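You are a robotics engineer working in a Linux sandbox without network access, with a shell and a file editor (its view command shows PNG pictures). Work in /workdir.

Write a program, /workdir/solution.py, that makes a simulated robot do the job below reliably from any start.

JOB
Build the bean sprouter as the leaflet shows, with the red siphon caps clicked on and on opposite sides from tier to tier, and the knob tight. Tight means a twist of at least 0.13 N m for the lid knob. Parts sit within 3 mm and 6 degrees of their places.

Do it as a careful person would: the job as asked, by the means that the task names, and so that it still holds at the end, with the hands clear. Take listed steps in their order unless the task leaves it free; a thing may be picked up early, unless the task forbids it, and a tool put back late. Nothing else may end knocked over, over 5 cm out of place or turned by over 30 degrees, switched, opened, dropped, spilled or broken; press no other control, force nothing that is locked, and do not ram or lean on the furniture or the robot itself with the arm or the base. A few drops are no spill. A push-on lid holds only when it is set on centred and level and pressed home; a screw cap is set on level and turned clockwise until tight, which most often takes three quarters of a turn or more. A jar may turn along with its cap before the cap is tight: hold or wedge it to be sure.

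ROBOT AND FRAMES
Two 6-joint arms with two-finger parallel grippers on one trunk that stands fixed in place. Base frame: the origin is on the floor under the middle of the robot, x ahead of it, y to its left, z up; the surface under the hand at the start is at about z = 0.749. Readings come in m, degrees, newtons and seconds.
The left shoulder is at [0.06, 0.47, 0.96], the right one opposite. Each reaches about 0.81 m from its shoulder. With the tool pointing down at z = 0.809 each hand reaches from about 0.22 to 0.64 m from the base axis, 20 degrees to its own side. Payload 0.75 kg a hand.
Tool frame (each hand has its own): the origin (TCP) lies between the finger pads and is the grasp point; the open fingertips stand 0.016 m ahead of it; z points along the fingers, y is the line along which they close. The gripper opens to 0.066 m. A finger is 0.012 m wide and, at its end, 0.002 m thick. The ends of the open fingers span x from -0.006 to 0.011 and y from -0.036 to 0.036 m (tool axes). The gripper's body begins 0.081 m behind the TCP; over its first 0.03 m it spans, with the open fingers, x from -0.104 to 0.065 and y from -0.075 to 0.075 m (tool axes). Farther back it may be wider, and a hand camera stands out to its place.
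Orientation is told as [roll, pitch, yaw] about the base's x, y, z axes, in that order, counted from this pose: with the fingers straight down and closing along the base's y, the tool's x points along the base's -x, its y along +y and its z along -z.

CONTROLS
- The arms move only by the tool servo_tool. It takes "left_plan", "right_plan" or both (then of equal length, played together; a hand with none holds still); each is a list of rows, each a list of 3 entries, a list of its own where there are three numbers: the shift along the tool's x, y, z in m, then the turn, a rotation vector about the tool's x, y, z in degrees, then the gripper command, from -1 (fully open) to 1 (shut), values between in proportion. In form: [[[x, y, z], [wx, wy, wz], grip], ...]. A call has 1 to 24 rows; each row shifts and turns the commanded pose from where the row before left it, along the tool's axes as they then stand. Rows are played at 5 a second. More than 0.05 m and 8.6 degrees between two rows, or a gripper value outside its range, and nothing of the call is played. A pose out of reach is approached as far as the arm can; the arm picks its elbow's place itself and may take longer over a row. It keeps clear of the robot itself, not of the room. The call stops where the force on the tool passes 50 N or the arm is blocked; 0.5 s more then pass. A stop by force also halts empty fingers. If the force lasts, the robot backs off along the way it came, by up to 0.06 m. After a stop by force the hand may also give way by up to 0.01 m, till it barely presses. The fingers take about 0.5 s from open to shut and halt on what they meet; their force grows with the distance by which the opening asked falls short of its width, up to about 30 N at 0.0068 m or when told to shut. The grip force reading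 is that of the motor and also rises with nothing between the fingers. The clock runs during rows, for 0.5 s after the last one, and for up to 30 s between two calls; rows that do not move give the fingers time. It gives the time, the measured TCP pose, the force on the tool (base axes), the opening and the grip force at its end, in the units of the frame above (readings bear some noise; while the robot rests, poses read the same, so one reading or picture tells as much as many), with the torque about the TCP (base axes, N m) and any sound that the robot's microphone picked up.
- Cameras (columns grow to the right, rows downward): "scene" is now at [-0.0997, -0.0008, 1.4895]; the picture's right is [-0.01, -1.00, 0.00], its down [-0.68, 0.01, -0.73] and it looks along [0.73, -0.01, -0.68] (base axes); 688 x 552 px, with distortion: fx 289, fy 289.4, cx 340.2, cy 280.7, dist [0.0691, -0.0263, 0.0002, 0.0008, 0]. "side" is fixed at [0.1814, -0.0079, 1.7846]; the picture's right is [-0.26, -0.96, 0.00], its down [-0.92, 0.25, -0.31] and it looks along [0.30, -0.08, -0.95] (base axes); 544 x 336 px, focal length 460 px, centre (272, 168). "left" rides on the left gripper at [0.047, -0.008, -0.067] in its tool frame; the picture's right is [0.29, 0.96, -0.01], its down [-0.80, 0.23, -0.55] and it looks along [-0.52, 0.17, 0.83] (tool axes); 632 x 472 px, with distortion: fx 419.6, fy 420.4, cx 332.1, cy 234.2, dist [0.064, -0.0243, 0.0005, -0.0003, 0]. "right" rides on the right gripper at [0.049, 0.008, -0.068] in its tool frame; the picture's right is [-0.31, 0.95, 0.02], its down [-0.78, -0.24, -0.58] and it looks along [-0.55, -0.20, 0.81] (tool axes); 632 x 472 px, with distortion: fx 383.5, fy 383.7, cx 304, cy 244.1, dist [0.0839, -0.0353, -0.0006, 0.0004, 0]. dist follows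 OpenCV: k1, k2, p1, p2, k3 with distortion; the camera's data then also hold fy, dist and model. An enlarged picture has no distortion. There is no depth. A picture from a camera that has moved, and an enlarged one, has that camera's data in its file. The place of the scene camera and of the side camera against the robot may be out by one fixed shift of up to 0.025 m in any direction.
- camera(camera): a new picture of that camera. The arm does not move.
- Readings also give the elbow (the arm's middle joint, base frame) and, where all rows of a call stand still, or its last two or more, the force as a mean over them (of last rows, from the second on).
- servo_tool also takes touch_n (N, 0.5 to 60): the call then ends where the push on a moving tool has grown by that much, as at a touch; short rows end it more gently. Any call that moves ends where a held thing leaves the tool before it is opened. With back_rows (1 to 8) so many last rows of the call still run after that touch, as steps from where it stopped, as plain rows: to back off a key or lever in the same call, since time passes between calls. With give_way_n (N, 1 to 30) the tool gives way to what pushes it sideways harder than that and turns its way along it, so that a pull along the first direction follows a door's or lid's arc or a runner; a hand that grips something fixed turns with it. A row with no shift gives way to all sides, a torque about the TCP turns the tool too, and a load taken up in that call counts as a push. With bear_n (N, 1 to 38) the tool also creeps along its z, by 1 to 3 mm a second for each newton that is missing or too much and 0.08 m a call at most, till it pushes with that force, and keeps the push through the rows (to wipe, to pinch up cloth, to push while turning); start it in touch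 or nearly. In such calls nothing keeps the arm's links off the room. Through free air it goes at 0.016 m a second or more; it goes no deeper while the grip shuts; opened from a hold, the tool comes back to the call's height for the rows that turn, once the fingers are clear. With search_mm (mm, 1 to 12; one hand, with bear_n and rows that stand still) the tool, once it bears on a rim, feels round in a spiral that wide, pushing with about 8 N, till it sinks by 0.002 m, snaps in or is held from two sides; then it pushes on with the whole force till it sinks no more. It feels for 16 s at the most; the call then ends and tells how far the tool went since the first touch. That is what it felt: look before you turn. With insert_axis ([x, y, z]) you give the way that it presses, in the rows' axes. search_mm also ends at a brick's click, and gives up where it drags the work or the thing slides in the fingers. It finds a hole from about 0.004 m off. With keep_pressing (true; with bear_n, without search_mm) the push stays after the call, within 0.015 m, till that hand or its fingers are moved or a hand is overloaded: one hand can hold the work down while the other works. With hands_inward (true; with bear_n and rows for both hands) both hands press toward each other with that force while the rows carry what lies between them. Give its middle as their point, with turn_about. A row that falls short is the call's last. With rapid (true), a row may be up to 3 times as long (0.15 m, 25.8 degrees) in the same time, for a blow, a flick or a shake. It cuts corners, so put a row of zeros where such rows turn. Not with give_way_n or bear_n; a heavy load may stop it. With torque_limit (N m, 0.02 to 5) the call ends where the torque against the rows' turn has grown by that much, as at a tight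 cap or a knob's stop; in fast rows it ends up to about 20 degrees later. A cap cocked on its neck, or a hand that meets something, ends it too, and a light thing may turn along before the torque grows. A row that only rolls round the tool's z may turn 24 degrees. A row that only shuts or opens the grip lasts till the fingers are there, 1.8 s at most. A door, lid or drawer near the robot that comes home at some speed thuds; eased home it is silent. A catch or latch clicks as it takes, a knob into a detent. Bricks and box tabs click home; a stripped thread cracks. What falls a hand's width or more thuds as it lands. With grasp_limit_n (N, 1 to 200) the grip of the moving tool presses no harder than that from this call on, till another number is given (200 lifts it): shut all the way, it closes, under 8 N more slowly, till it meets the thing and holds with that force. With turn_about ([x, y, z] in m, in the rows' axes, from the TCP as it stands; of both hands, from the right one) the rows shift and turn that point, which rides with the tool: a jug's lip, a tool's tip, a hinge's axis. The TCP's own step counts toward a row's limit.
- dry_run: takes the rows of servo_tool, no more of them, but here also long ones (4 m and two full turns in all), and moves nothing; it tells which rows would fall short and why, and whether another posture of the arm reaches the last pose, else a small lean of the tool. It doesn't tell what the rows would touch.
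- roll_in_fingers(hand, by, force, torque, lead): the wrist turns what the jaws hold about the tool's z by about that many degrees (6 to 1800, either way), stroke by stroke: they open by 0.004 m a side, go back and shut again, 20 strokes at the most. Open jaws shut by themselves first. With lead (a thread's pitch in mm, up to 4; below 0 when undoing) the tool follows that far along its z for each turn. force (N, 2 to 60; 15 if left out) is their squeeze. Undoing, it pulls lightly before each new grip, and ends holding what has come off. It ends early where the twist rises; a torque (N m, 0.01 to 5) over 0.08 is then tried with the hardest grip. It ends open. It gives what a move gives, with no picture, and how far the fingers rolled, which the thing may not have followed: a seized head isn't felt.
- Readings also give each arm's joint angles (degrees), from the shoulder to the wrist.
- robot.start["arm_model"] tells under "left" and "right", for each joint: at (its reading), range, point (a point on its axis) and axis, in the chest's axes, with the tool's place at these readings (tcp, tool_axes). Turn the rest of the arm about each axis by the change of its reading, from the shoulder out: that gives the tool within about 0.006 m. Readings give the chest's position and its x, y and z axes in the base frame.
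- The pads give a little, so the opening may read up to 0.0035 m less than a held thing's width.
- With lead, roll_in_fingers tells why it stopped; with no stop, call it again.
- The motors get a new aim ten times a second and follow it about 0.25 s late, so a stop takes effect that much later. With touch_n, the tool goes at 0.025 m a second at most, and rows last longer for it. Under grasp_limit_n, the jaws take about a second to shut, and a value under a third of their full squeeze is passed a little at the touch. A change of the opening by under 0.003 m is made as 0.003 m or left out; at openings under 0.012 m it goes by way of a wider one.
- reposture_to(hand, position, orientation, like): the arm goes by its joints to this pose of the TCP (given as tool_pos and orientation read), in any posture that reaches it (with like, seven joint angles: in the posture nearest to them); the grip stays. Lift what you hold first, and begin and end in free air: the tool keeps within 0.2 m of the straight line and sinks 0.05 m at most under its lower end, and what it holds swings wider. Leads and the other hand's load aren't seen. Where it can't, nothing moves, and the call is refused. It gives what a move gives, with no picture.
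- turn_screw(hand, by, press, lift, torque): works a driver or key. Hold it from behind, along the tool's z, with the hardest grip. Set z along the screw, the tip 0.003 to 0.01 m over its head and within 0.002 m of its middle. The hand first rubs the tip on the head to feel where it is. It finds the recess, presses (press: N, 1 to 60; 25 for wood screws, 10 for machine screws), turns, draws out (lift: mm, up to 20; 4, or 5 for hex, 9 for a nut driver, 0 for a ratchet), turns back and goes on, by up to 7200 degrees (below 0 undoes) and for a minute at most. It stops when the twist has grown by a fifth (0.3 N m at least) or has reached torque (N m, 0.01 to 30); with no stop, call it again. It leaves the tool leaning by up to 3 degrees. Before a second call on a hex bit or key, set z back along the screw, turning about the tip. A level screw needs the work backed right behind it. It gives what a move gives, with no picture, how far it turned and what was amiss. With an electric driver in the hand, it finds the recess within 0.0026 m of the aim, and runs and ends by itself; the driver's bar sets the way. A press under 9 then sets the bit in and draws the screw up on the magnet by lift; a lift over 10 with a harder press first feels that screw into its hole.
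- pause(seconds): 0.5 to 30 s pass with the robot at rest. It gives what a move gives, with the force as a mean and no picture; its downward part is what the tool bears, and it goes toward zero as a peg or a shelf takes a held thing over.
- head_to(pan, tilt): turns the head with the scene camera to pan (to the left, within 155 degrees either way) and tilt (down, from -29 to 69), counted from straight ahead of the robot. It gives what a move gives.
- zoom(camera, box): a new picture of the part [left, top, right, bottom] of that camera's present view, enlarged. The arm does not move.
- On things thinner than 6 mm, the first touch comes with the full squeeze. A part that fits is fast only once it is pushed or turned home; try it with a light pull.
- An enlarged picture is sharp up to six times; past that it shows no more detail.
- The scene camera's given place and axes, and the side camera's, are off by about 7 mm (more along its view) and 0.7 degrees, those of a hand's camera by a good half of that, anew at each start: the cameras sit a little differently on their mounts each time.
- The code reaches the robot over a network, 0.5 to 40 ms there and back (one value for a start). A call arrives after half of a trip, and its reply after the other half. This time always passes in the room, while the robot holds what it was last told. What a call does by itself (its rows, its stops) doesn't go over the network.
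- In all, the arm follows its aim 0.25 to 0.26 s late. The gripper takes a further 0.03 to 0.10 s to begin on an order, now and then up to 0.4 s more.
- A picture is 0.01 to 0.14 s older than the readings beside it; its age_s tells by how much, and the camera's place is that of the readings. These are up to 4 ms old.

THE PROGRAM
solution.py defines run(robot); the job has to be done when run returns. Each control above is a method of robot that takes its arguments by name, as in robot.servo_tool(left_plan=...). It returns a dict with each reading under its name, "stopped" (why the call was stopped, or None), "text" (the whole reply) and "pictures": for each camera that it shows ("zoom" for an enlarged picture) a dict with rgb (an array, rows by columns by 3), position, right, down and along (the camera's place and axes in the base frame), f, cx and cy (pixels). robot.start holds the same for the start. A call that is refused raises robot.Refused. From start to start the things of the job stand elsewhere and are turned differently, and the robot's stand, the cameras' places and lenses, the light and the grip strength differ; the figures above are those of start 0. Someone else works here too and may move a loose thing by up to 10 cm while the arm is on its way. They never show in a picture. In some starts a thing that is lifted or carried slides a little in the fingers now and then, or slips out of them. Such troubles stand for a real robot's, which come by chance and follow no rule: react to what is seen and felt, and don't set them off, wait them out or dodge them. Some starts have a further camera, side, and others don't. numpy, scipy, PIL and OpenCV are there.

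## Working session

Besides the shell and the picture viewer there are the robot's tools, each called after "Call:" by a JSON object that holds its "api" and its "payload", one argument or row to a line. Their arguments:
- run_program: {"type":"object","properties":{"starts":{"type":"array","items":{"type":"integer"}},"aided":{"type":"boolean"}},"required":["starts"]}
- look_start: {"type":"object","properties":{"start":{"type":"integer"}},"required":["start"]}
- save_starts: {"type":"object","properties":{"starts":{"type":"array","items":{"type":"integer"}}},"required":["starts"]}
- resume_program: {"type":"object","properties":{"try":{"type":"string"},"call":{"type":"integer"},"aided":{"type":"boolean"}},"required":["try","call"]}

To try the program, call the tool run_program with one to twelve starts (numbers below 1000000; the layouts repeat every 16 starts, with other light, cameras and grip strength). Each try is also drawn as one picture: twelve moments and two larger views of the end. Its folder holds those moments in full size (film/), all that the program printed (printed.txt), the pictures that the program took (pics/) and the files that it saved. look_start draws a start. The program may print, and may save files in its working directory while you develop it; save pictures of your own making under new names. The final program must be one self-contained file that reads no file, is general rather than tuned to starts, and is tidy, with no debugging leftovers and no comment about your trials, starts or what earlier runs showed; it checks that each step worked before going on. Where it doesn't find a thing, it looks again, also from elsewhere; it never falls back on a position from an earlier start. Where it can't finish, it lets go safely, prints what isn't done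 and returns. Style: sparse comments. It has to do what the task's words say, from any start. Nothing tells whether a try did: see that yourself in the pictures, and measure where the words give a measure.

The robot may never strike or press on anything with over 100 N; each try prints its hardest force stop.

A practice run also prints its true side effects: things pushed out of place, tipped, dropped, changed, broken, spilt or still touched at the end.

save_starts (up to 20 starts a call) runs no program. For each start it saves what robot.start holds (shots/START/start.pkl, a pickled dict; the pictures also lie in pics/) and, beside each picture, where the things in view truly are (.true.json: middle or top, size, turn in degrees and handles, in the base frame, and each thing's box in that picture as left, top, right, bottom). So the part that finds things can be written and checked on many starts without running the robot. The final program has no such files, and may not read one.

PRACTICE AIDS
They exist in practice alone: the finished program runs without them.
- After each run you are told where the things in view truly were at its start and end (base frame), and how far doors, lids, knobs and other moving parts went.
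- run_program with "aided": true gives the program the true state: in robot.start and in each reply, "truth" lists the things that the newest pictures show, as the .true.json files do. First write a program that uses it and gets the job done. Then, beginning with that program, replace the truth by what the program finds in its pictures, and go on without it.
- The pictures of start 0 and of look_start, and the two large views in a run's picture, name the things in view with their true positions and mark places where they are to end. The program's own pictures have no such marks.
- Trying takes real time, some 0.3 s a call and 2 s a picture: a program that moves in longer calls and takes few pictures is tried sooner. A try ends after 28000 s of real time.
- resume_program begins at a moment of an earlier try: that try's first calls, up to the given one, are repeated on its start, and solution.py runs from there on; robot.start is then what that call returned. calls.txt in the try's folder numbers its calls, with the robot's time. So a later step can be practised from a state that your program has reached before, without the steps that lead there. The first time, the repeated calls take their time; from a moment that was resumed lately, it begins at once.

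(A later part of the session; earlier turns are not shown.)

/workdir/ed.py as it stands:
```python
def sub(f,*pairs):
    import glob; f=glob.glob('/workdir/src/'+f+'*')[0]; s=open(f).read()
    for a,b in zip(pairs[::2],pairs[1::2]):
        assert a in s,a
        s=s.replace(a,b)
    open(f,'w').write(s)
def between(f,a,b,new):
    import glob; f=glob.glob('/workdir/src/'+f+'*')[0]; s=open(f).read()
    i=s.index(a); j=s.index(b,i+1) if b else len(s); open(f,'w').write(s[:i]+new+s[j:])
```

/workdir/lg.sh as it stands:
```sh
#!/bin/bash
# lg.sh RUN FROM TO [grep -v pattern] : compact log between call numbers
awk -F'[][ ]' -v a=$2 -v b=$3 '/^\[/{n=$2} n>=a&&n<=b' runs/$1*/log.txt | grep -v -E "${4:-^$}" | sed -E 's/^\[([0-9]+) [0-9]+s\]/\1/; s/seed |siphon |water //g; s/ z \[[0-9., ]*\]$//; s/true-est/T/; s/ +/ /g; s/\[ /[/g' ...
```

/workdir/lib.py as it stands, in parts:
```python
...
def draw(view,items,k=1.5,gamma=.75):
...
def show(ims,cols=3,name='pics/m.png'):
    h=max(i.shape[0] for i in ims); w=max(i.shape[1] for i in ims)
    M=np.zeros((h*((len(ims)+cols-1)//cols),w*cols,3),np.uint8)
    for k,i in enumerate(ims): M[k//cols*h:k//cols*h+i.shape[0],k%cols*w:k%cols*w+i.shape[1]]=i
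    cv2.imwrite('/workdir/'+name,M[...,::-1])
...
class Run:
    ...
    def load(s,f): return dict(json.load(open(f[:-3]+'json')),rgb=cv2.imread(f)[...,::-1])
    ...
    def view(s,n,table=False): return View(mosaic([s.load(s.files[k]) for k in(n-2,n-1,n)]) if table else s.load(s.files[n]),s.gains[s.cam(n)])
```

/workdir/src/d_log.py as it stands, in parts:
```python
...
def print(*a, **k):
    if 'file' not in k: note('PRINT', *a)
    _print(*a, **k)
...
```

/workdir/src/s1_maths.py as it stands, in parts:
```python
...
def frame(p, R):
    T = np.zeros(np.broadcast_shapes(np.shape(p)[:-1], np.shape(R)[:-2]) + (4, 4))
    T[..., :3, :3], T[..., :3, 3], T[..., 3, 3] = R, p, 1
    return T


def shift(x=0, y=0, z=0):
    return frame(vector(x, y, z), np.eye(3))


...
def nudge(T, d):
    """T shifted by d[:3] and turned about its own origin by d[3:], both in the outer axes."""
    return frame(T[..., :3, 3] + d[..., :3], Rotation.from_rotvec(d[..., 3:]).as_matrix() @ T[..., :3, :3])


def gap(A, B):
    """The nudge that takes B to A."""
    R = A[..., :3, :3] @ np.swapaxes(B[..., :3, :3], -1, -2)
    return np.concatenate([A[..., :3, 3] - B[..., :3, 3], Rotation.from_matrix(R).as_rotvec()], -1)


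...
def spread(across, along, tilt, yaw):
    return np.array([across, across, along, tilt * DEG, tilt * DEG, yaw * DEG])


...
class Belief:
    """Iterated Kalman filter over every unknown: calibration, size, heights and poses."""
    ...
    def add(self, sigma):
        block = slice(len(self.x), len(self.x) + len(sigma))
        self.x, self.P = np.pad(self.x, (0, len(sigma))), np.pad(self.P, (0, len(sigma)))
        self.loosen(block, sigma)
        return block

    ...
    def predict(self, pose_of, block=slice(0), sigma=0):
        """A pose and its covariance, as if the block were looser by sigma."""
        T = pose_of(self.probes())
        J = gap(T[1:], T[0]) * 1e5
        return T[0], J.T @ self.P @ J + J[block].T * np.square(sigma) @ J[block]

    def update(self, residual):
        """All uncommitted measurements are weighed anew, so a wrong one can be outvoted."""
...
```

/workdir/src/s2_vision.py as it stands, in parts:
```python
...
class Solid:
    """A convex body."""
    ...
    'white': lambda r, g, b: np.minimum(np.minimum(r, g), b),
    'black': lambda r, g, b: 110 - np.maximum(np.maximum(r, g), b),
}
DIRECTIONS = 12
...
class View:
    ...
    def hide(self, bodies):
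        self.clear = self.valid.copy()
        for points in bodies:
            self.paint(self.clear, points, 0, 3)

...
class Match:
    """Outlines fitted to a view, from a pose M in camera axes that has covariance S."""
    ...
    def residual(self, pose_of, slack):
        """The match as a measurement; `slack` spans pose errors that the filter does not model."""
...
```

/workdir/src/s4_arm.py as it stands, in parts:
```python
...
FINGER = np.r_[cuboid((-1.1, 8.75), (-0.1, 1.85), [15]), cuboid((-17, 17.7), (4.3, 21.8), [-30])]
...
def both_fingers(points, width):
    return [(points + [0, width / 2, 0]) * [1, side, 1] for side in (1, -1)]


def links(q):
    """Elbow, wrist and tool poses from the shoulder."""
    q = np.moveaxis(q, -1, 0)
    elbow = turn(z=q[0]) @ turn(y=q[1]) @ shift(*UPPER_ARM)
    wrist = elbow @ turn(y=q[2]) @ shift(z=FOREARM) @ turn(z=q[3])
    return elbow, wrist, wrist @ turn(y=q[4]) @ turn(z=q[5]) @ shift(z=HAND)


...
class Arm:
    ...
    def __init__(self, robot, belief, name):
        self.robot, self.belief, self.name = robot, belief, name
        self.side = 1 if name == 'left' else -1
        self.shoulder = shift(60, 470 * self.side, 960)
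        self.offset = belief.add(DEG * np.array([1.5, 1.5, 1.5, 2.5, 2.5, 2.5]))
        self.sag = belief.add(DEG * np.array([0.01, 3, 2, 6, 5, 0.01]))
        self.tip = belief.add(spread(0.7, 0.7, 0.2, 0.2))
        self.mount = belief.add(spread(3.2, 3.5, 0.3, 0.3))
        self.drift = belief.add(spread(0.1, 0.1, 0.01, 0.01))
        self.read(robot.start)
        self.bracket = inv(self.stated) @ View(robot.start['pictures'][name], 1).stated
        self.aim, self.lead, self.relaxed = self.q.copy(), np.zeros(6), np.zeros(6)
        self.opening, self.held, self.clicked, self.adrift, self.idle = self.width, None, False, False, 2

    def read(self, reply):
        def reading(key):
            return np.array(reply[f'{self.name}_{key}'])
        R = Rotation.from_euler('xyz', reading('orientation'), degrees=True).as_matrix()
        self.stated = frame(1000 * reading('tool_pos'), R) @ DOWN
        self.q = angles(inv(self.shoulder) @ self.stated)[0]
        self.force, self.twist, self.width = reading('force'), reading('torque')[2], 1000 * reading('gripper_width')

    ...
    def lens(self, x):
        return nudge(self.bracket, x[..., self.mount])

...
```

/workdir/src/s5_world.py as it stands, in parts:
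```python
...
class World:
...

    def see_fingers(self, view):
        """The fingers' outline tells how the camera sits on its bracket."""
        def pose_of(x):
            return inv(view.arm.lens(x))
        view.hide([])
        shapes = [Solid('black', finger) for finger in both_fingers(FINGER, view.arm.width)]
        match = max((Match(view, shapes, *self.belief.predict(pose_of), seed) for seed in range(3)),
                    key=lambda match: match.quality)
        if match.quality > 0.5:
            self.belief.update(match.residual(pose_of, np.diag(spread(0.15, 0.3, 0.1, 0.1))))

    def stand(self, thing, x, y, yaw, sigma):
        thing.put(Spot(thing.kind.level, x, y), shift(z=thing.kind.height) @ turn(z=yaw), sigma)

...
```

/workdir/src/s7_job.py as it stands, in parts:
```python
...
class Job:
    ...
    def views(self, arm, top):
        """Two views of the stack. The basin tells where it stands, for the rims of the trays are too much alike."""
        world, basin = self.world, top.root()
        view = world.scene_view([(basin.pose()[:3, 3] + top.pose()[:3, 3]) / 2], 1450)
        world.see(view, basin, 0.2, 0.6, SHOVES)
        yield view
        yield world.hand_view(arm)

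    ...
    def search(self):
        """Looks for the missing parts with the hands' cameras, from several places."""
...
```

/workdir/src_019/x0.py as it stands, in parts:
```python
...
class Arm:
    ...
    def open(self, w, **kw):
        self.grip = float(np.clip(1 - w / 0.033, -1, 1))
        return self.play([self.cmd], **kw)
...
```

```bash
cd /workdir && cat > tw.sh <<'EOF'
#!/bin/bash
for d in runs/$1*; do echo -n "${d#*start} "; grep TWIST $d/log.txt | sed -E 's/N\//,/g; s/0\.([0-9]{2})/\1/g' | awk -v n=${2:-260} '{print substr($0,length($0)>n?length($0)-n:1)}'; done
EOF
chmod +x tw.sh; ./tw.sh 020_start4[014567]; W=200 ./lg.sh 020_start41 64 92 "lower|settle|basin" ; W=200 ./lg.sh 020_start41 184 200 "lower|settle|basin"; for s in 40 41 44 45 46 47; do grep -A99 "AFTER lid knob" runs/020_start$s/log.txt | grep -E "(left|right) lid q" | sed -E 's/.*lid (q[0-9.]+).*z[0-9.]+ (\[[^]]*\]).*/\1\2/; s/ +/ /g' | tr '\n' ' ' | cut -c1-300; echo; done
```

```text
40 33/2,11 -133/15,06 -131/9,20 -130/12,10 -129/16,15 -129/14,15 -128/20,18 -127/23,13 -126/12,10 -126/12,12 -126/18,17 -125/16,18 -124/16,27 -124/17,34 -124/15,25 -123/20,34 -122/12,08 -121/13,32 -121/17,18 -120/22,36 -120/18,35 -120/-2,15 -120/1,-03o -120/-4,00o
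41 05o -4/-1,-03o -150/-1,01o -150/0,02 -135/5,03 -119/4,01 -103/8,03 -87/8,04 -71/8,04 -54/7,07 -38/5,06 -22/2,03 -7/5,05 9/7,21 10/6,22 10/19,24 11/12,13 12/15,19 12/16,24 13/13,18 14/16,18 15/21,20 15/15,24 15/17,29 15/16,59 15/10,47 15/8,04 15/1,01o 15/-4,-01o
44 /6,00 -6/6,03 9/5,03 26/6,06 41/6,03 57/7,03 74/7,04 89/7,04 105/8,02 121/7,09 137/6,06 153/3,03 153/-1,-01 153/-1,-03o -4/-1,-03o -150/-1,-02o -150/-1,01 -135/9,01 -119/7,00 -102/8,02 -87/5,07 -72/6,28 -71/6,28 -71/16,41 -71/10,42 -71/2,05 -71/-1,00o -71/1,00o
45 /7,01 74/10,01 89/12,-01 105/3,03 121/3,04 137/6,02 154/3,02 153/-1,-03 153/-0,01o -4/0,-01o -150/2,01o -150/-1,-03 -134/2,02 -118/1,01 -102/2,02 -86/4,07 -71/5,02 -55/6,09 -38/1,07 -23/11,33 -23/13,23 -23/14,28 -22/15,38 -22/14,39 -22/0,08 -22/2,04o -22/-4,00o
46 56/15,16 -55/18,15 -54/20,09 -52/13,13 -51/19,16 -51/19,14 -50/12,19 -50/13,16 -49/16,14 -48/20,21 -47/13,16 -47/14,16 -46/13,15 -45/22,14 -45/13,17 -44/14,15 -43/15,17 -43/15,17 -42/16,18 -41/20,19 -41/20,24 -40/12,43 -40/13,31 -40/0,-02 -40/-2,-02o -40/-3,00o
47 4 -54/8,05 -38/-0,02 -22/1,03 -6/3,06 10/5,05 26/8,02 42/-1,03 58/8,02 73/7,05 89/7,21 90/7,16 91/16,19 91/20,16 92/12,19 93/12,20 93/16,21 94/13,19 95/19,16 95/16,26 96/20,21 97/16,20 97/16,19 98/11,22 99/20,21 99/13,31 100/18,33 100/2,02 100/-0,-04o 99/-5,00o
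67 v67 left tray held q0.67 s0.17 z2.1 [0.56 0.14 -1.8 -0.79 0.67 -1.01] T [0.4 -0. 2.6] yaw -2.2 tilt 0/0.1
67 v67 left tray held q0.67 s0.17 z1.8 [-0.7 -0.08 -3.35 -0.33 1.66 -0.79] T [0.4 -0. 2.6] yaw -2.2 tilt 0/0.1
67 v67 left tray held q1.00 s0.17 z3.7 [1.74 -4.15 6.6 7.05 10.74 -4.23] T [0.4 -0. 2.6] yaw -2.2 tilt 0/0.1
67 width 2.0
69 v69 scene tray held q1.00 s0.47 z4.7 [-1.88 1.95 -7.24 -9.15 -8.15 3.06] T [-1.1 1.2 -5.1] yaw 2.9 tilt 14/0.6
70 v70 left tray held q0.88 s0.17 z2.4 [0.77 -0.84 -3.08 0.17 -0.19 -0.26] T [1.7 -1.4 1.8] yaw -0.8 tilt 14/13.5
74 v74 scene tray held q1.00 s0.39 z1.1 [0.79 -0.32 -0.13 -0.17 0.16 0.01] T [1.4 -0.6 3.1] yaw -0.2 tilt 1/0.5
75 v75 left tray held q0.96 s0.17 z1.4 [-0.83 -0.44 -0.76 -0.08 0.5 0.05] T [2.3 -1. 3.5] yaw -0.2 tilt 1/0.4
88 PLACED tray [0.36 -0.73 1.42 -0.52 -0.22 -0.1 ] slip [-0.19 3.1 1.14 -0.06 -0.08 1.79]
92 v92 scene tray q1.00 s0.73 z1.4 [-0.2 0.55 0.91 0.35 0.11 -0.18] T [1.9 -2.6 5.9] yaw -0.2 tilt 0/0.0
187 v187 left tray held q0.00 s0.10 z0.0 [-0. -0.01 0.04 0.02 -0.02 -0. ] T [1.2 -0.9 3.2] yaw -2.1 tilt 1/1.1
187 v187 left tray held q1.00 s0.08 z3.6 [-2.1 -0.18 6.53 0.2 -1.63 -1.93] T [1.2 -0.9 3.2] yaw -2.1 tilt 1/1.1
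187 width 2.0
189 v189 scene tray held q0.94 s0.12 z1.3 [-1.22 -1.69 -1.63 2.84 -0.41 -0.88] T [1.5 -2.2 -4.3] yaw -1.0 tilt 2/0.4
189 v189 scene tray q0.98 s0.32 z1.6 [-0.24 -0.27 -0.01 0.02 -0. -0.02] T [2.2 -0.9 3.1] yaw -0.1 tilt 0/0.3
190 v190 left tray held q1.00 s0.10 z0.8 [-0.18 0.08 -0.9 -0.04 0.49 -0.04] T [2.9 -1.4 -2.6] yaw -0.4 tilt 2/2.4
194 v194 scene tray held q0.78 s0.12 z0.5 [0.08 -0.26 0.16 -0.09 -0.07 0.02] T [3.2 -1.4 -1.9] yaw -0.2 tilt 2/0.5
194 v194 scene tray q0.97 s0.22 z0.7 [-0.2 -0. -0.01 0. -0. 0.01] T [2.2 -1. 2.9] yaw -0.1 tilt 0/0.3
195 v195 left tray held q1.00 s0.10 z0.7 [-0.08 0.44 -0.5 0.37 0.25 -0.01] T [3.2 -1.1 -2.2] yaw -0.3 tilt 2/0.9
200 PLACED tray [0.03 0.37 3.1 0.1 -0.07 0.04] slip [0.06 1.49 -3.74 2.02 -0.47 1.99]
q1.00[ 0.28 -0.45 -0.33 -0.02 -0.11 0.36] q1.00[ 8.59 -5.46 -0.26 -0.21 -0.07 -6.82] q1.00[-7.12 3.8 0.29 0.02 -0.02 -3.41] q1.00[ 0.27 0.59 -0.36 -0.03 0.02 -2.66] 

q1.00[ 0.5 0.28 -0.69 0.04 -0.09 0.08] q1.00[ 0.42 0.11 0.41 -0.04 -0. -2.26] q1.00[-1.2 -0.97 0.21 -0.01 -0.04 0.02] q1.00[-0.5 -0.88 0.3 -0.01 -0.01 -0.74] 

q1.00[-0.45 -0.5 -0.43 0.12 -0.08 -0.15] q1.00[-0.37 -1.42 0.15 -0.04 0. -0.08] q1.00[-2.89 6.92 -0.13 0.07 0.01 -3.99] q0.47[-1.28 11.74 0.1 0.02 -0. -3.82] q0.47[-1.24 11.73 0.08 0.02 -0. -3.84] q0.47[-1.14 11.73 0.09 0.02 -0. -3.84] q0.49[-1.06 11.72 0.13 0.03 -0.01 -3.84] 

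q1.00[ 0.73 -0.28 0.07 0.05 0. -0.02] q1.00[-1.22 -2.34 -0.07 0.08 0. -2.2 ] q1.00[ 1.04 -1.38 -0.28 0.01 -0.04 -2.81] q1.00[ 2.31 -3.13 -0.06 0.03 -0.04 -3.27] 

q1.00[ 0.43 0.09 -0.57 0.04 -0.15 -0.16] q1.00[ 2.61 0.49 -0.25 0.04 -0.03 -4.51] q1.00[-2.34 -4.5 0.05 0.07 0.01 0.31] q1.00[ 3.53 0.21 -0.14 0.01 -0.01 -2.12] q1.00[ 1.38 -6.68 -0.12 0.04 -0.02 -3.28] 

q1.00[-0.45 0.26 -0.47 -0.13 -0.06 0.39] q1.00[-2.41 -0.23 -0.45 -0.01 -0.08 -0.66] q1.00[ 7.47 -1.88 0.09 -0. -0.03 -4.88] q0.97[-3.32 2.48 0.05 -0. -0.07 -2.96] 
```

```bash
cd /workdir && W=170 ./lg.sh 020_start40 520 562 "lower|settle|basin|tank" ; W=170 ./lg.sh 020_start46 186 215 "lower|settle|basin"; grep -H PLACED runs/020_start4[0124567]/log.txt runs/019*/log.txt | python3 -c "
import sys,re
for l in sys.stdin:
    v=[float(x) for x in re.search(r'slip \[(.*)\]',l).group(1).split()]
    if max(abs(v[0])/2.2,abs(v[1])/1,abs(v[2])/2.2,abs(v[3])/2,abs(v[4])/2.5,abs(v[5])/1.5)>1: print(l[5:16],re.search(r'\[(\d+) .*PLACED (.*?) \[',l).groups(),v)
"
```

```text
522 v522 right lid q1.00 s0.58 z0.7 [-0.05 -0.14 0.36 -0.07 0.17 0.07] T [-8.4 -5.3 1.3] yaw -0.6 tilt 0/0.1
526 v526 right lid q1.00 s0.49 z0.4 [-0.17 0.1 -0.02 -0.05 0.05 0. ] T [-8.4 -5.4 1.2] yaw -0.6 tilt 0/0.1
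533 v533 right lid held q0.92 s0.38 z0.4 [-0.05 -0.22 0.13 -0.14 -0.26 0. ] T [-8.2 -5.7 1.4] yaw -0.9 tilt 0/0.3
533 width 21.8
534 EXTRA {'stopped': 'stopped in row 10 (right hand): the held thing left the tool; the commanded pose is now the measured one', 'heard': 'thud'}
534 PLACED lid [46.75 -176.53 78.28 0.06 -0.03 -36.35] slip [-0.25 -0.09 -0.04 -0.27 -0.12 0.04]
534 PRINT Setback: the right arm was stopped: stopped in row 10 (right hand): the held thing left the tool; the commanded pose is now the measured one
540 SURVEY v540 found 1 [('lid', array([437., -306., 791.]))] missing []
540 FETCH lid [437.21 -306.09 790.96] size 1.0427 right cost 0.49 [-0. -1.3 18.56] lean 8.0 votes [0. 0. 0. 0.]
542 v542 right lid q1.00 s0.58 z1.5 [0.28 -2.6 -2.75 0.07 0.3 -0.01] T [-5.2 -6.9 -1.7] yaw -0.3 tilt 0/0.2
546 v546 right lid q1.00 s0.48 z0.2 [-0.05 -0.06 -0.08 -0.02 0.01 -0.01] T [-7.3 -5.6 1. ] yaw -0.2 tilt 0/0.1
553 v553 right lid held q0.96 s0.38 z0.6 [-0.02 -0.33 0.31 -0.36 -0.01 -0.24] T [-7.3 -5.8 1.1] yaw -0.4 tilt 0/0.1
553 width 21.8
555 v555 scene lid held q1.00 s0.55 z2.5 [-0.14 0.77 -1.93 0.25 -0.27 -0.24] T [-5.9 -5.4 -2.3] yaw -1.2 tilt 1/0.6
556 v556 right lid held q1.00 s0.38 z6.7 [-0.01 0.07 -2.74 0.4 -0.05 -0.08] T [-4.7 -5.5 -1.3] yaw -1.1 tilt 1/0.6
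559 v559 scene lid held q1.00 s0.54 z2.3 [-0.28 -1.59 0.38 -0.39 0.04 0.14] T [-5.2 -6.1 2.7] yaw -0.7 tilt 1/0.9
560 v560 right lid held q1.00 s0.38 z1.5 [0.01 0.39 -0.27 0.29 -0.04 -0.06] T [-6.3 -5.9 2.3] yaw -0.9 tilt 1/0.8
191 EXTRA {'stopped': 'stopped in row 7 (right hand): the held thing left the tool; the commanded pose is now the measured one'}
191 PRINT Setback: the right arm was stopped: stopped in row 7 (right hand): the held thing left the tool; the commanded pose is now the measured one
197 SURVEY v197 found 1 [('tray', array([408., -364., 809.]))] missing []
197 FETCH tray [407.82 -363.71 808.78] size 0.9665 right cost 0.02 [51.9 3. -3.46] lean 0.0 votes [1. 1.26 2.64 0.57]
199 v199 right tray q1.00 s0.35 z0.5 [0.45 -0.64 -0.22 -0.06 0.04 -0.09] T [2.2 1.8 0.5] yaw -0.0 tilt 0/0.2
203 v203 right tray q0.95 s0.26 z0.6 [0.35 -0.3 -0.54 -0.04 0.05 0.16] T [2. 1.7 0.6] yaw 0.1 tilt 0/0.2
210 v210 right tray held q1.00 s0.08 z0.6 [0.11 0.11 -0.58 0.18 -0.21 0.03] T [2.1 1.2 1.1] yaw -0.6 tilt 1/0.6
210 width 1.9
212 v212 scene tray held q0.96 s0.64 z2.7 [-0.09 -0.63 -4.05 -1.39 -0.9 -0.18] T [1.2 0.7 -5.6] yaw 0.3 tilt 3/1.4
212 v212 scene tray q1.00 s0.42 z1.1 [-0.1 -0.23 -0.03 0. 0.01 -0.16] T [1.7 1.5 1.6] yaw 0.1 tilt 0/0.2
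213 v213 right tray held q1.00 s0.08 z2.3 [-0.29 0.36 -0.43 0.08 -0.13 -0.23] T [1.8 1.9 -1.4] yaw 0.4 tilt 3/3.0
020_start40 ('221', 'seed tray') [0.25, 0.17, 1.71, -0.62, -3.16, -0.4]
020_start40 ('433', 'siphon cap') [-0.32, 0.25, -0.07, 2.65, -0.14, -0.06]
020_start40 ('569', 'lid') [-0.07, -0.1, 3.12, -0.05, -0.01, 0.54]
020_start41 ('88', 'seed tray') [-0.19, 3.1, 1.14, -0.06, -0.08, 1.79]
020_start41 ('133', 'divider') [-0.65, 0.15, -2.3, 0.02, 0.15, 0.28]
020_start41 ('200', 'seed tray') [0.06, 1.49, -3.74, 2.02, -0.47, 1.99]
020_start41 ('341', 'seed tray') [-1.38, 3.28, 1.22, -0.29, -0.78, 1.6]
020_start45 ('464', 'water tank') [-0.33, -0.13, 2.38, -0.64, 0.12, 0.31]
020_start46 ('223', 'seed tray') [0.06, -0.15, 3.44, 0.71, 1.32, 0.3]
019_start18 ('446', 'divider') [11.79, -0.1, 3.04, -0.63, 46.57, 2.26]
019_start18 ('454', 'divider') [11.78, -0.12, 3.1, -0.65, 46.54, 2.26]
019_start18 ('462', 'divider') [11.79, -0.13, 3.08, -0.65, 46.53, 2.26]
019_start18 ('470', 'divider') [11.79, -0.13, 3.08, -0.65, 46.52, 2.26]
019_start18 ('478', 'divider') [11.8, -0.13, 3.08, -0.65, 46.52, 2.25]
019_start18 ('486', 'divider') [11.8, -0.12, 3.07, -0.65, 46.51, 2.26]
019_start18 ('494', 'divider') [11.8, -0.12, 3.07, -0.65, 46.51, 2.25]
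019_start18 ('502', 'divider') [11.8, -0.12, 3.07, -0.65, 46.51, 2.25]
019_start18 ('510', 'divider') [11.81, -0.12, 3.06, -0.64, 46.51, 2.26]
019_start18 ('518', 'divider') [11.81, -0.12, 3.06, -0.64, 46.5, 2.26]
019_start18 ('526', 'divider') [11.81, -0.12, 3.06, -0.64, 46.5, 2.26]
019_start36 ('269', 'seed tray') [-0.72, -0.29, 8.82, 0.43, -0.19, 0.08]
019_start36 ('309', 'seed tray') [6.47, -3.24, 16.8, 1.23, 1.12, -0.11]
```

```bash
cd /workdir && cat > f3.py <<'EOF'
exec(open('lib.py').read())
# finger fit in first/last calibration pictures
ims=[]
for name in sys.argv[1:]:
    r=Run(name)
    for cam in ('left','right'):
        ns=[n for n in r.files if r.cam(n)==cam and n<30]
        for n in (ns[0],ns[-1]):
            qs=[m[9] for m in r.M if m[0]==n]
            if not qs: continue
            v=r.view(n); side=1 if cam=='left' else -1
            br=inv(shift(60,470*side,960)@links(qs[0][0 if cam=='left' else 1])[2])@v.stated
            b=Belief(); mt=b.add(spread(3.2,3.5,.3,.3)); f=lambda x: inv(nudge(br,x[...,mt]))
            shapes=[Solid('black',g) for g in both_fingers(FINGER,66)]
            ms=[Match(v,shapes,*b.predict(f),s) for s in range(3)]; m=max(ms,key=lambda m:m.quality)
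            print(name,cam,n,[round(k.quality,2) for k in ms],round(m.shown,2),gap(inv(m.pose),br)/spread(1,1,1,1))
            ims.append(draw(v,[(shapes,m.pose)],.9))
show(ims[:4],2)
EOF
python3 f3.py 020_start41 020_start40 020_start42 020_start43 020_start44 020_start45 020_start46 020_start47
```

```text
020_start41 left 9 [np.float64(0.75), np.float64(0.78), np.float64(0.78)] 0.72 [ 7.72  0.46  0.2   0.23 -0.11  0.78]
020_start41 left 17 [np.float64(0.78), np.float64(0.78), np.float64(0.7)] 0.72 [ 7.45  0.91  0.48  0.41 -0.12  0.91]
020_start41 right 20 [np.float64(0.81), np.float64(0.81), np.float64(0.81)] 0.68 [-2.28  3.68  5.64  0.19  0.15  0.06]
020_start41 right 28 [np.float64(0.73), np.float64(0.73), np.float64(0.73)] 0.68 [-2.33  3.97  5.79  0.29  0.1   0.09]
020_start40 left 9 [np.float64(0.82), np.float64(0.82), np.float64(0.82)] 0.79 [ 4.88 -1.44 -0.17  0.04  0.11 -0.18]
020_start40 left 29 [np.float64(0.75), np.float64(0.75), np.float64(0.75)] 0.79 [ 4.9  -0.7  -0.85  0.2   0.1   0.1 ]
020_start40 right 20 [np.float64(0.76), np.float64(0.76), np.float64(0.76)] 0.79 [-2.48  2.03  3.97  0.09 -0.01 -0.03]
020_start40 right 26 [np.float64(0.71), np.float64(0.71), np.float64(0.71)] 0.78 [-2.22  2.6   4.58  0.11 -0.02  0.17]
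020_start42 left 9 [np.float64(0.75), np.float64(0.75), np.float64(0.75)] 0.81 [ 0.33  2.06  7.15  0.09 -0.12  0.11]
020_start42 left 29 [np.float64(0.77), np.float64(0.77), np.float64(0.77)] 0.81 [ 0.09  2.64  7.13  0.08 -0.16  0.18]
020_start42 right 20 [np.float64(0.79), np.float64(0.79), np.float64(0.79)] 0.83 [-0.87 -0.44  0.53 -0.15 -0.23  0.55]
020_start42 right 26 [np.float64(0.77), np.float64(0.77), np.float64(0.77)] 0.83 [-1.36 -0.56  0.95 -0.21 -0.3   0.6 ]
020_start43 left 9 [np.float64(0.91), np.float64(0.91), np.float64(0.91)] 0.67 [ 6.25  2.32  0.97  0.36  0.07 -0.27]
020_start43 left 29 [np.float64(0.87), np.float64(0.87), np.float64(0.87)] 0.69 [ 6.02  2.65  0.34  0.46  0.08 -0.31]
020_start43 right 20 [np.float64(0.68), np.float64(0.68), np.float64(0.68)] 0.98 [ 5.93  3.8  -3.92  0.08 -0.14 -0.03]
020_start43 right 26 [np.float64(0.69), np.float64(0.69), np.float64(0.69)] 0.98 [ 6.02  3.77 -3.42  0.09 -0.28  0.  ]
020_start44 left 9 [np.float64(0.78), np.float64(0.78), np.float64(0.78)] 0.81 [-0.3   0.66 -0.73 -0.1   0.05 -0.08]
020_start44 left 29 [np.float64(0.78), np.float64(0.78), np.float64(0.79)] 0.81 [-0.35  1.18 -1.31  0.16 -0.07  0.1 ]
020_start44 right 20 [np.float64(0.75), np.float64(0.75), np.float64(0.75)] 0.84 [ 1.97  0.77  2.76 -0.1  -0.3   0.32]
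020_start44 right 26 [np.float64(0.75), np.float64(0.75), np.float64(0.75)] 0.84 [ 2.43  0.98  3.04  0.01 -0.33  0.32]
020_start45 left 9 [np.float64(0.76), np.float64(0.76), np.float64(0.76)] 0.84 [ 5.02  5.38 -8.39 -0.12 -0.33 -0.57]
020_start45 left 17 [np.float64(0.76), np.float64(0.76), np.float64(0.76)] 0.84 [ 5.02  5.54 -8.21 -0.18 -0.22 -0.43]
020_start45 right 20 [np.float64(0.86), np.float64(0.86), np.float64(0.86)] 0.72 [ 3.94 -0.23 -5.16 -0.06 -0.01  0.3 ]
020_start45 right 28 [np.float64(0.78), np.float64(0.78), np.float64(0.78)] 0.73 [ 3.67 -0.34 -5.66 -0.09  0.05  0.27]
020_start46 left 9 [np.float64(0.83), np.float64(0.83), np.float64(0.83)] 0.72 [-1.91  0.83  3.75  0.03 -0.    0.07]
020_start46 left 17 [np.float64(0.83), np.float64(0.83), np.float64(0.83)] 0.71 [-1.86  0.58  3.21  0.11 -0.02  0.05]
020_start46 right 20 [np.float64(0.77), np.float64(0.77), np.float64(0.78)] 0.81 [ 3.29 -0.22 -1.88  0.   -0.08  0.42]
020_start46 right 28 [np.float64(0.74), np.float64(0.74), np.float64(0.75)] 0.81 [ 3.14  0.18 -1.51 -0.07 -0.2   0.5 ]
020_start47 left 9 [np.float64(0.65), np.float64(0.65), np.float64(0.65)] 0.96 [ 5.85 -1.08  1.34 -0.23  0.   -0.33]
020_start47 left 17 [np.float64(0.66), np.float64(0.65), np.float64(0.65)] 0.96 [ 5.79 -0.73  1.12 -0.03  0.02 -0.15]
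020_start47 right 20 [np.float64(0.91), np.float64(0.91), np.float64(0.91)] 0.64 [ 2.44  2.8   3.23 -0.36 -0.23  0.48]
020_start47 right 28 [np.float64(0.76), np.float64(0.76), np.float64(0.76)] 0.64 [ 2.58  2.45  2.94 -0.39 -0.15  0.33]
```

View /workdir/pics/m.png

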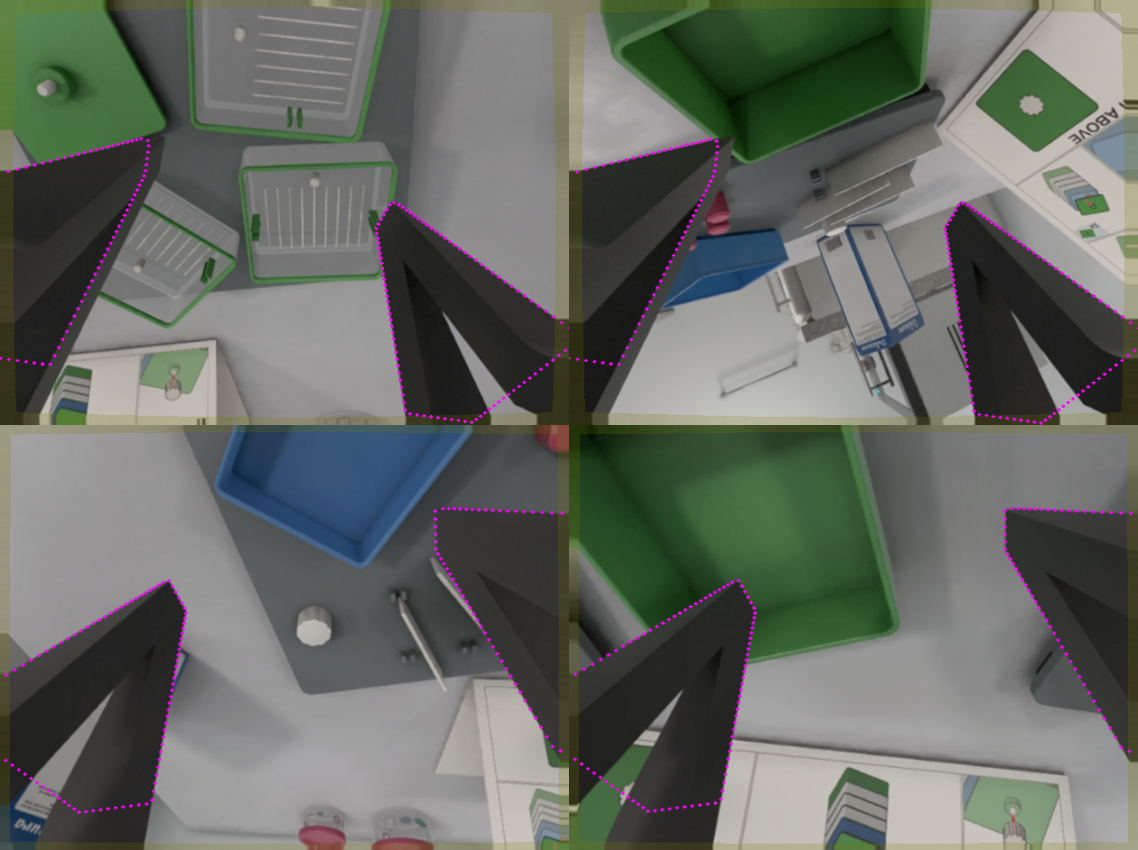

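```bash
cd /workdir && cat > f4.py <<'EOF'
exec(open('lib.py').read())
ims=[]
for name in sys.argv[1:]:
    r=Run(name)
    for cam in ('left','right'):
        ns=sorted({m[0] for m in r.M if m[8]==cam and sum(k[0]==m[0] for k in r.M)>=1 and m[0]<31})
        ns=[n for i,n in enumerate(ns) if n-ns[0]==2*i]
        vs=[r.view(n) for n in ns]; A=np.array([v.rgb for v in vs])
        mx=A.max((0,3)); sd=np.log(A+10).std(0).max(2)
        ims.append(cv2.resize(np.repeat(np.uint8(np.clip(mx,0,255))[...,None],3,2),None,fx=.45,fy=.45))
show(ims,4)
EOF
python3 f4.py 020_start4{0,1,2,3,4,5,6,7}
```

```text
(no output)
```

View /workdir/pics/m.png

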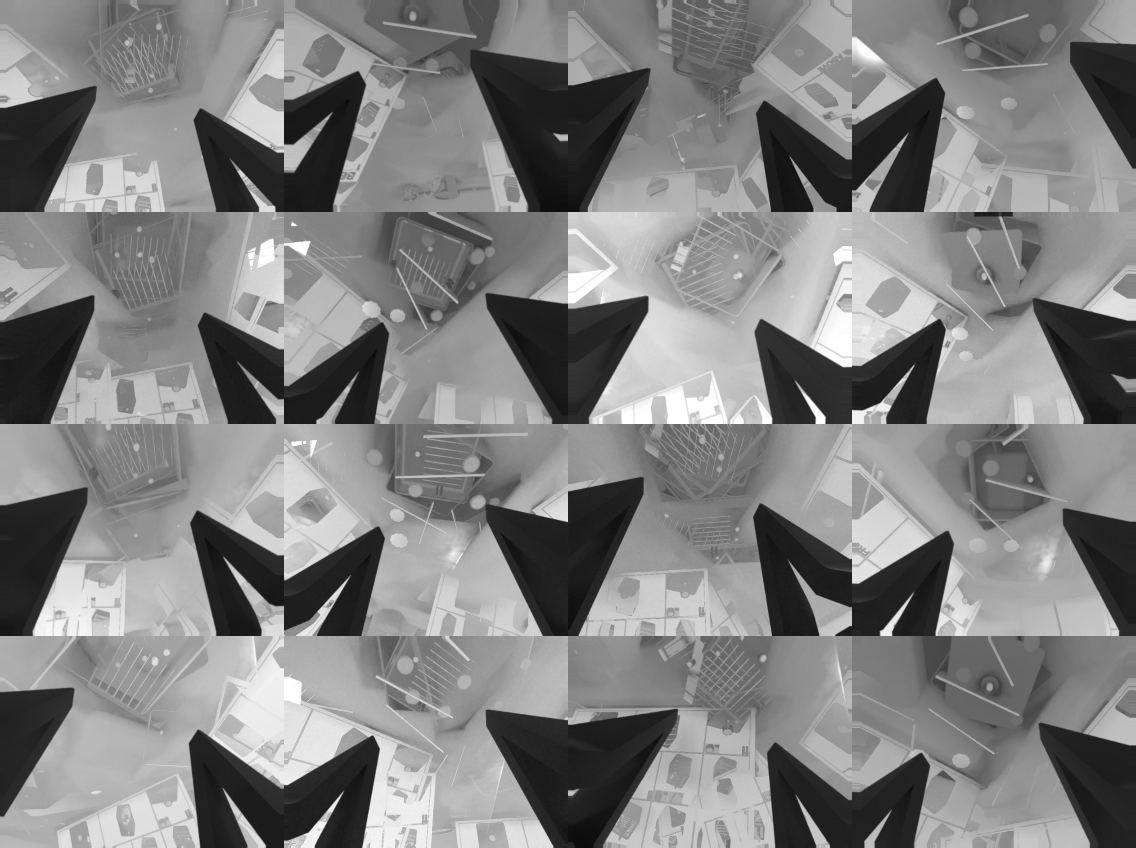

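```bash
cd /workdir && cat > /tmp/e.py <<'EOF'
exec(open('ed.py').read())
sub('s2', "    'black': lambda r, g, b: 110 - np.maximum(np.maximum(r, g), b),\n", "")
between('s5', "    def see_fingers", "    def stand", '''    def see_fingers(self, views):
        """The fingers are what stays dark in all views. Their outline tells how the camera sits on its bracket."""
        def pose_of(x):
            return inv(view.arm.lens(x))
        view, brightest = views[0], np.max([view.rgb.max(2) for view in views], 0)
        view.tints['black'] = np.clip(150 * (0.7 - brightest / np.median(brightest)), 0, 45)
        view.hide([])
        shapes = [Solid('black', finger) for finger in both_fingers(FINGER, view.arm.width)]
        match = max((Match(view, shapes, *self.belief.predict(pose_of), seed) for seed in range(5)),
                    key=lambda match: match.quality)
        if match.quality > 0.5:
            self.belief.update(match.residual(pose_of, np.diag(spread(0.12, 0.25, 0.1, 0.1))))

''')
sub('s4', "spread(3.2, 3.5, 0.3, 0.3)", "spread(4, 4, 0.3, 0.3)")
EOF
python3 /tmp/e.py; cat > f3.py <<'EOF'
exec(open('lib.py').read())
ims=[]
for name in sys.argv[1:]:
    r=Run(name)
    for cam in ('left','right'):
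        ns=sorted({m[0] for m in r.M if m[8]==cam and m[0]<31}); ns=[n for i,n in enumerate(ns) if n-ns[0]==2*i]
        vs=[r.view(n) for n in ns]; v=vs[0]; q=[m[9] for m in r.M if m[0]==ns[0]][0][cam=='right']; side=1 if cam=='left' else -1
        br=inv(shift(60,470*side,960)@links(q)[2])@v.stated
        mx=np.max([u.rgb.max(2) for u in vs],0); v.tints['black']=np.clip(150*(.7-mx/np.median(mx)),0,45)
        b=Belief(); mt=b.add(spread(4,4,.3,.3)); f=lambda x: inv(nudge(br,x[...,mt]))
        shapes=[Solid('black',g) for g in both_fingers(FINGER,66)]
        ms=[Match(v,shapes,*b.predict(f),s) for s in range(3)]; m=max(ms,key=lambda m:m.quality)
        print(name[-2:],cam[0],np.array([k.quality for k in ms]),gap(inv(m.pose),br)/spread(1,1,1,1),m.offset.mean().round(2),m.offset.std().round(2))
EOF
python3 f3.py 020_start4{0,1,2,3,4,5,6,7}; for s in 42 43; do grep "scene basin" runs/020_start$s/log.txt | awk '{for(i=1;i<=NF;i++) if($i~/^z[0-9]+\./&&substr($i,2)+0>2.5) print}' | head -8 | cut -c1-120; done; cat > b1.py <<'EOF'
exec(open('lib.py').read())
for name in sys.argv[1:]:
    r=Run(name); out=[]
    for m in r.M:
        if m[1]=='basin' and m[8] is None and m[6]>.8:
            j=json.load(open(r.files[m[0]][:-3]+'json')); T=frame(1000*np.array(j['position']),np.c_[j['right'],j['down'],j['along']])
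            d=T[:3,:3]@m[5][:3,3]; p=(T[:3,3]+d*(797-T[2,3])/d[2])[:2]
            if not out or norm(p-out[-1][1])>2.5: out.append((m[0],p))
    print(name,' '.join(f'{n}:{p[0]:.0f},{p[1]:.0f}' for n,p in out[:14]))
EOF
python3 b1.py 020_start4{0,1,2,3,4,5,6,7}
```

```text
40 l [0.83 0.83 0.83] [ 4.95 -1.22 -0.03  0.09  0.08 -0.1 ] -0.01 0.18
40 r [0.77 0.77 0.77] [-2.49  1.89  4.68 -0.04 -0.06  0.03] -0.09 0.39
41 l [0.79 0.79 0.79] [ 8.64 -3.46 -5.11  0.34  0.28 -0.57] 0.03 0.19
41 r [0.85 0.85 0.85] [-2.23  3.86  6.12  0.31  0.06  0.13] -0.01 0.2
42 l [0.78 0.78 0.79] [ 0.25  1.95  7.49 -0.05 -0.08  0.07] -0.03 0.18
42 r [0.78 0.78 0.78] [-0.9  -0.72  1.14 -0.19 -0.29  0.44] -0.0 0.25
43 l [0.91 0.91 0.91] [ 6.26  2.32  0.79  0.32  0.08 -0.3 ] -0.02 0.15
43 r [0.69 0.69 0.69] [ 5.96  3.47 -3.28  0.04 -0.24 -0.16] 0.03 0.33
44 l [0.78 0.78 0.78] [-0.12  0.78 -0.62 -0.07 -0.08 -0.04] -0.03 0.25
44 r [0.76 0.76 0.76] [ 2.11  0.67  2.76 -0.1  -0.38  0.26] -0.02 0.27
45 l [0.77 0.77 0.77] [ 5.07  5.59 -8.18 -0.07 -0.37 -0.49] -0.02 0.18
45 r [0.87 0.87 0.87] [ 4.01 -0.11 -4.82  0.   -0.1   0.33] -0.04 0.23
46 l [0.83 0.83 0.83] [-1.95  0.87  3.53  0.04  0.06  0.05] -0.02 0.18
46 r [0.78 0.78 0.78] [ 3.39 -0.31 -1.5  -0.04 -0.22  0.38] 0.0 0.12
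47 l [0.7 0.7 0.7] [ 5.83 -0.42  1.46 -0.05  0.09 -0.07] -0.04 0.28
47 r [0.91 0.91 0.91] [ 2.39  2.54  3.97 -0.35 -0.28  0.4 ] -0.03 0.25
[481 452s]    v481 scene basin q1.00 s0.34 z2.9 [-1.02  0.4   0.04  0.    0.01 -0.45] true-est [ 6.2 -1.3  1.1] yaw -0.4
[498 465s]    v498 scene basin q0.51 s0.35 z3.2 [-1.13  0.81  0.09  0.    0.01 -0.09] true-est [ 4.6 -0.7  1.1] yaw -1.3
[582 536s]    v582 scene basin q1.00 s0.33 z2.9 [-0.61  0.66  0.06  0.01  0.01 -0.65] true-est [ 6.  -0.2  1.5] yaw -1.2
[617 563s]    v617 scene basin q0.88 s0.42 z5.0 [-12.25   2.6    0.01   0.     0.01  -1.59] true-est [-5.4  2.   1.5] ya
[732 657s]    v732 scene basin q0.89 s0.27 z5.0 [11.05 -0.62 -0.05  0.   -0.02  4.39] true-est [ 5.9 -0.9  1.9] yaw 1.7 
[768 690s]    v768 scene basin q0.89 s0.28 z3.9 [ 8.86  2.78 -0.04  0.01 -0.02  2.57] true-est [ 3.8 -1.1  2. ] yaw 1.8 
[776 695s]    v776 scene basin q0.92 s0.26 z4.9 [12.3  -1.49 -0.07 -0.   -0.03  0.1 ] true-est [ 7.2 -0.3  2.1] yaw -0.8
[809 721s]    v809 scene basin q0.86 s0.29 z4.2 [ 9.72  3.76 -0.05  0.01 -0.03  1.17] true-est [ 2.5 -1.1  2.2] yaw -1.6
020_start40 53:401,-96
020_start41 52:364,-90
020_start42 55:281,-7
020_start43 55:320,-44 498:316,-43 512:312,-43 542:310,-40 563:302,-34 617:286,-30 636:282,-31 654:278,-32 673:273,-34 768:273,-29 776:273,-34 809:273,-28 964:280,-25 1018:297,-20
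020_start44 56:304,-20
020_start45 52:287,-38
020_start46 55:366,-61
020_start47 53:370,-32
```

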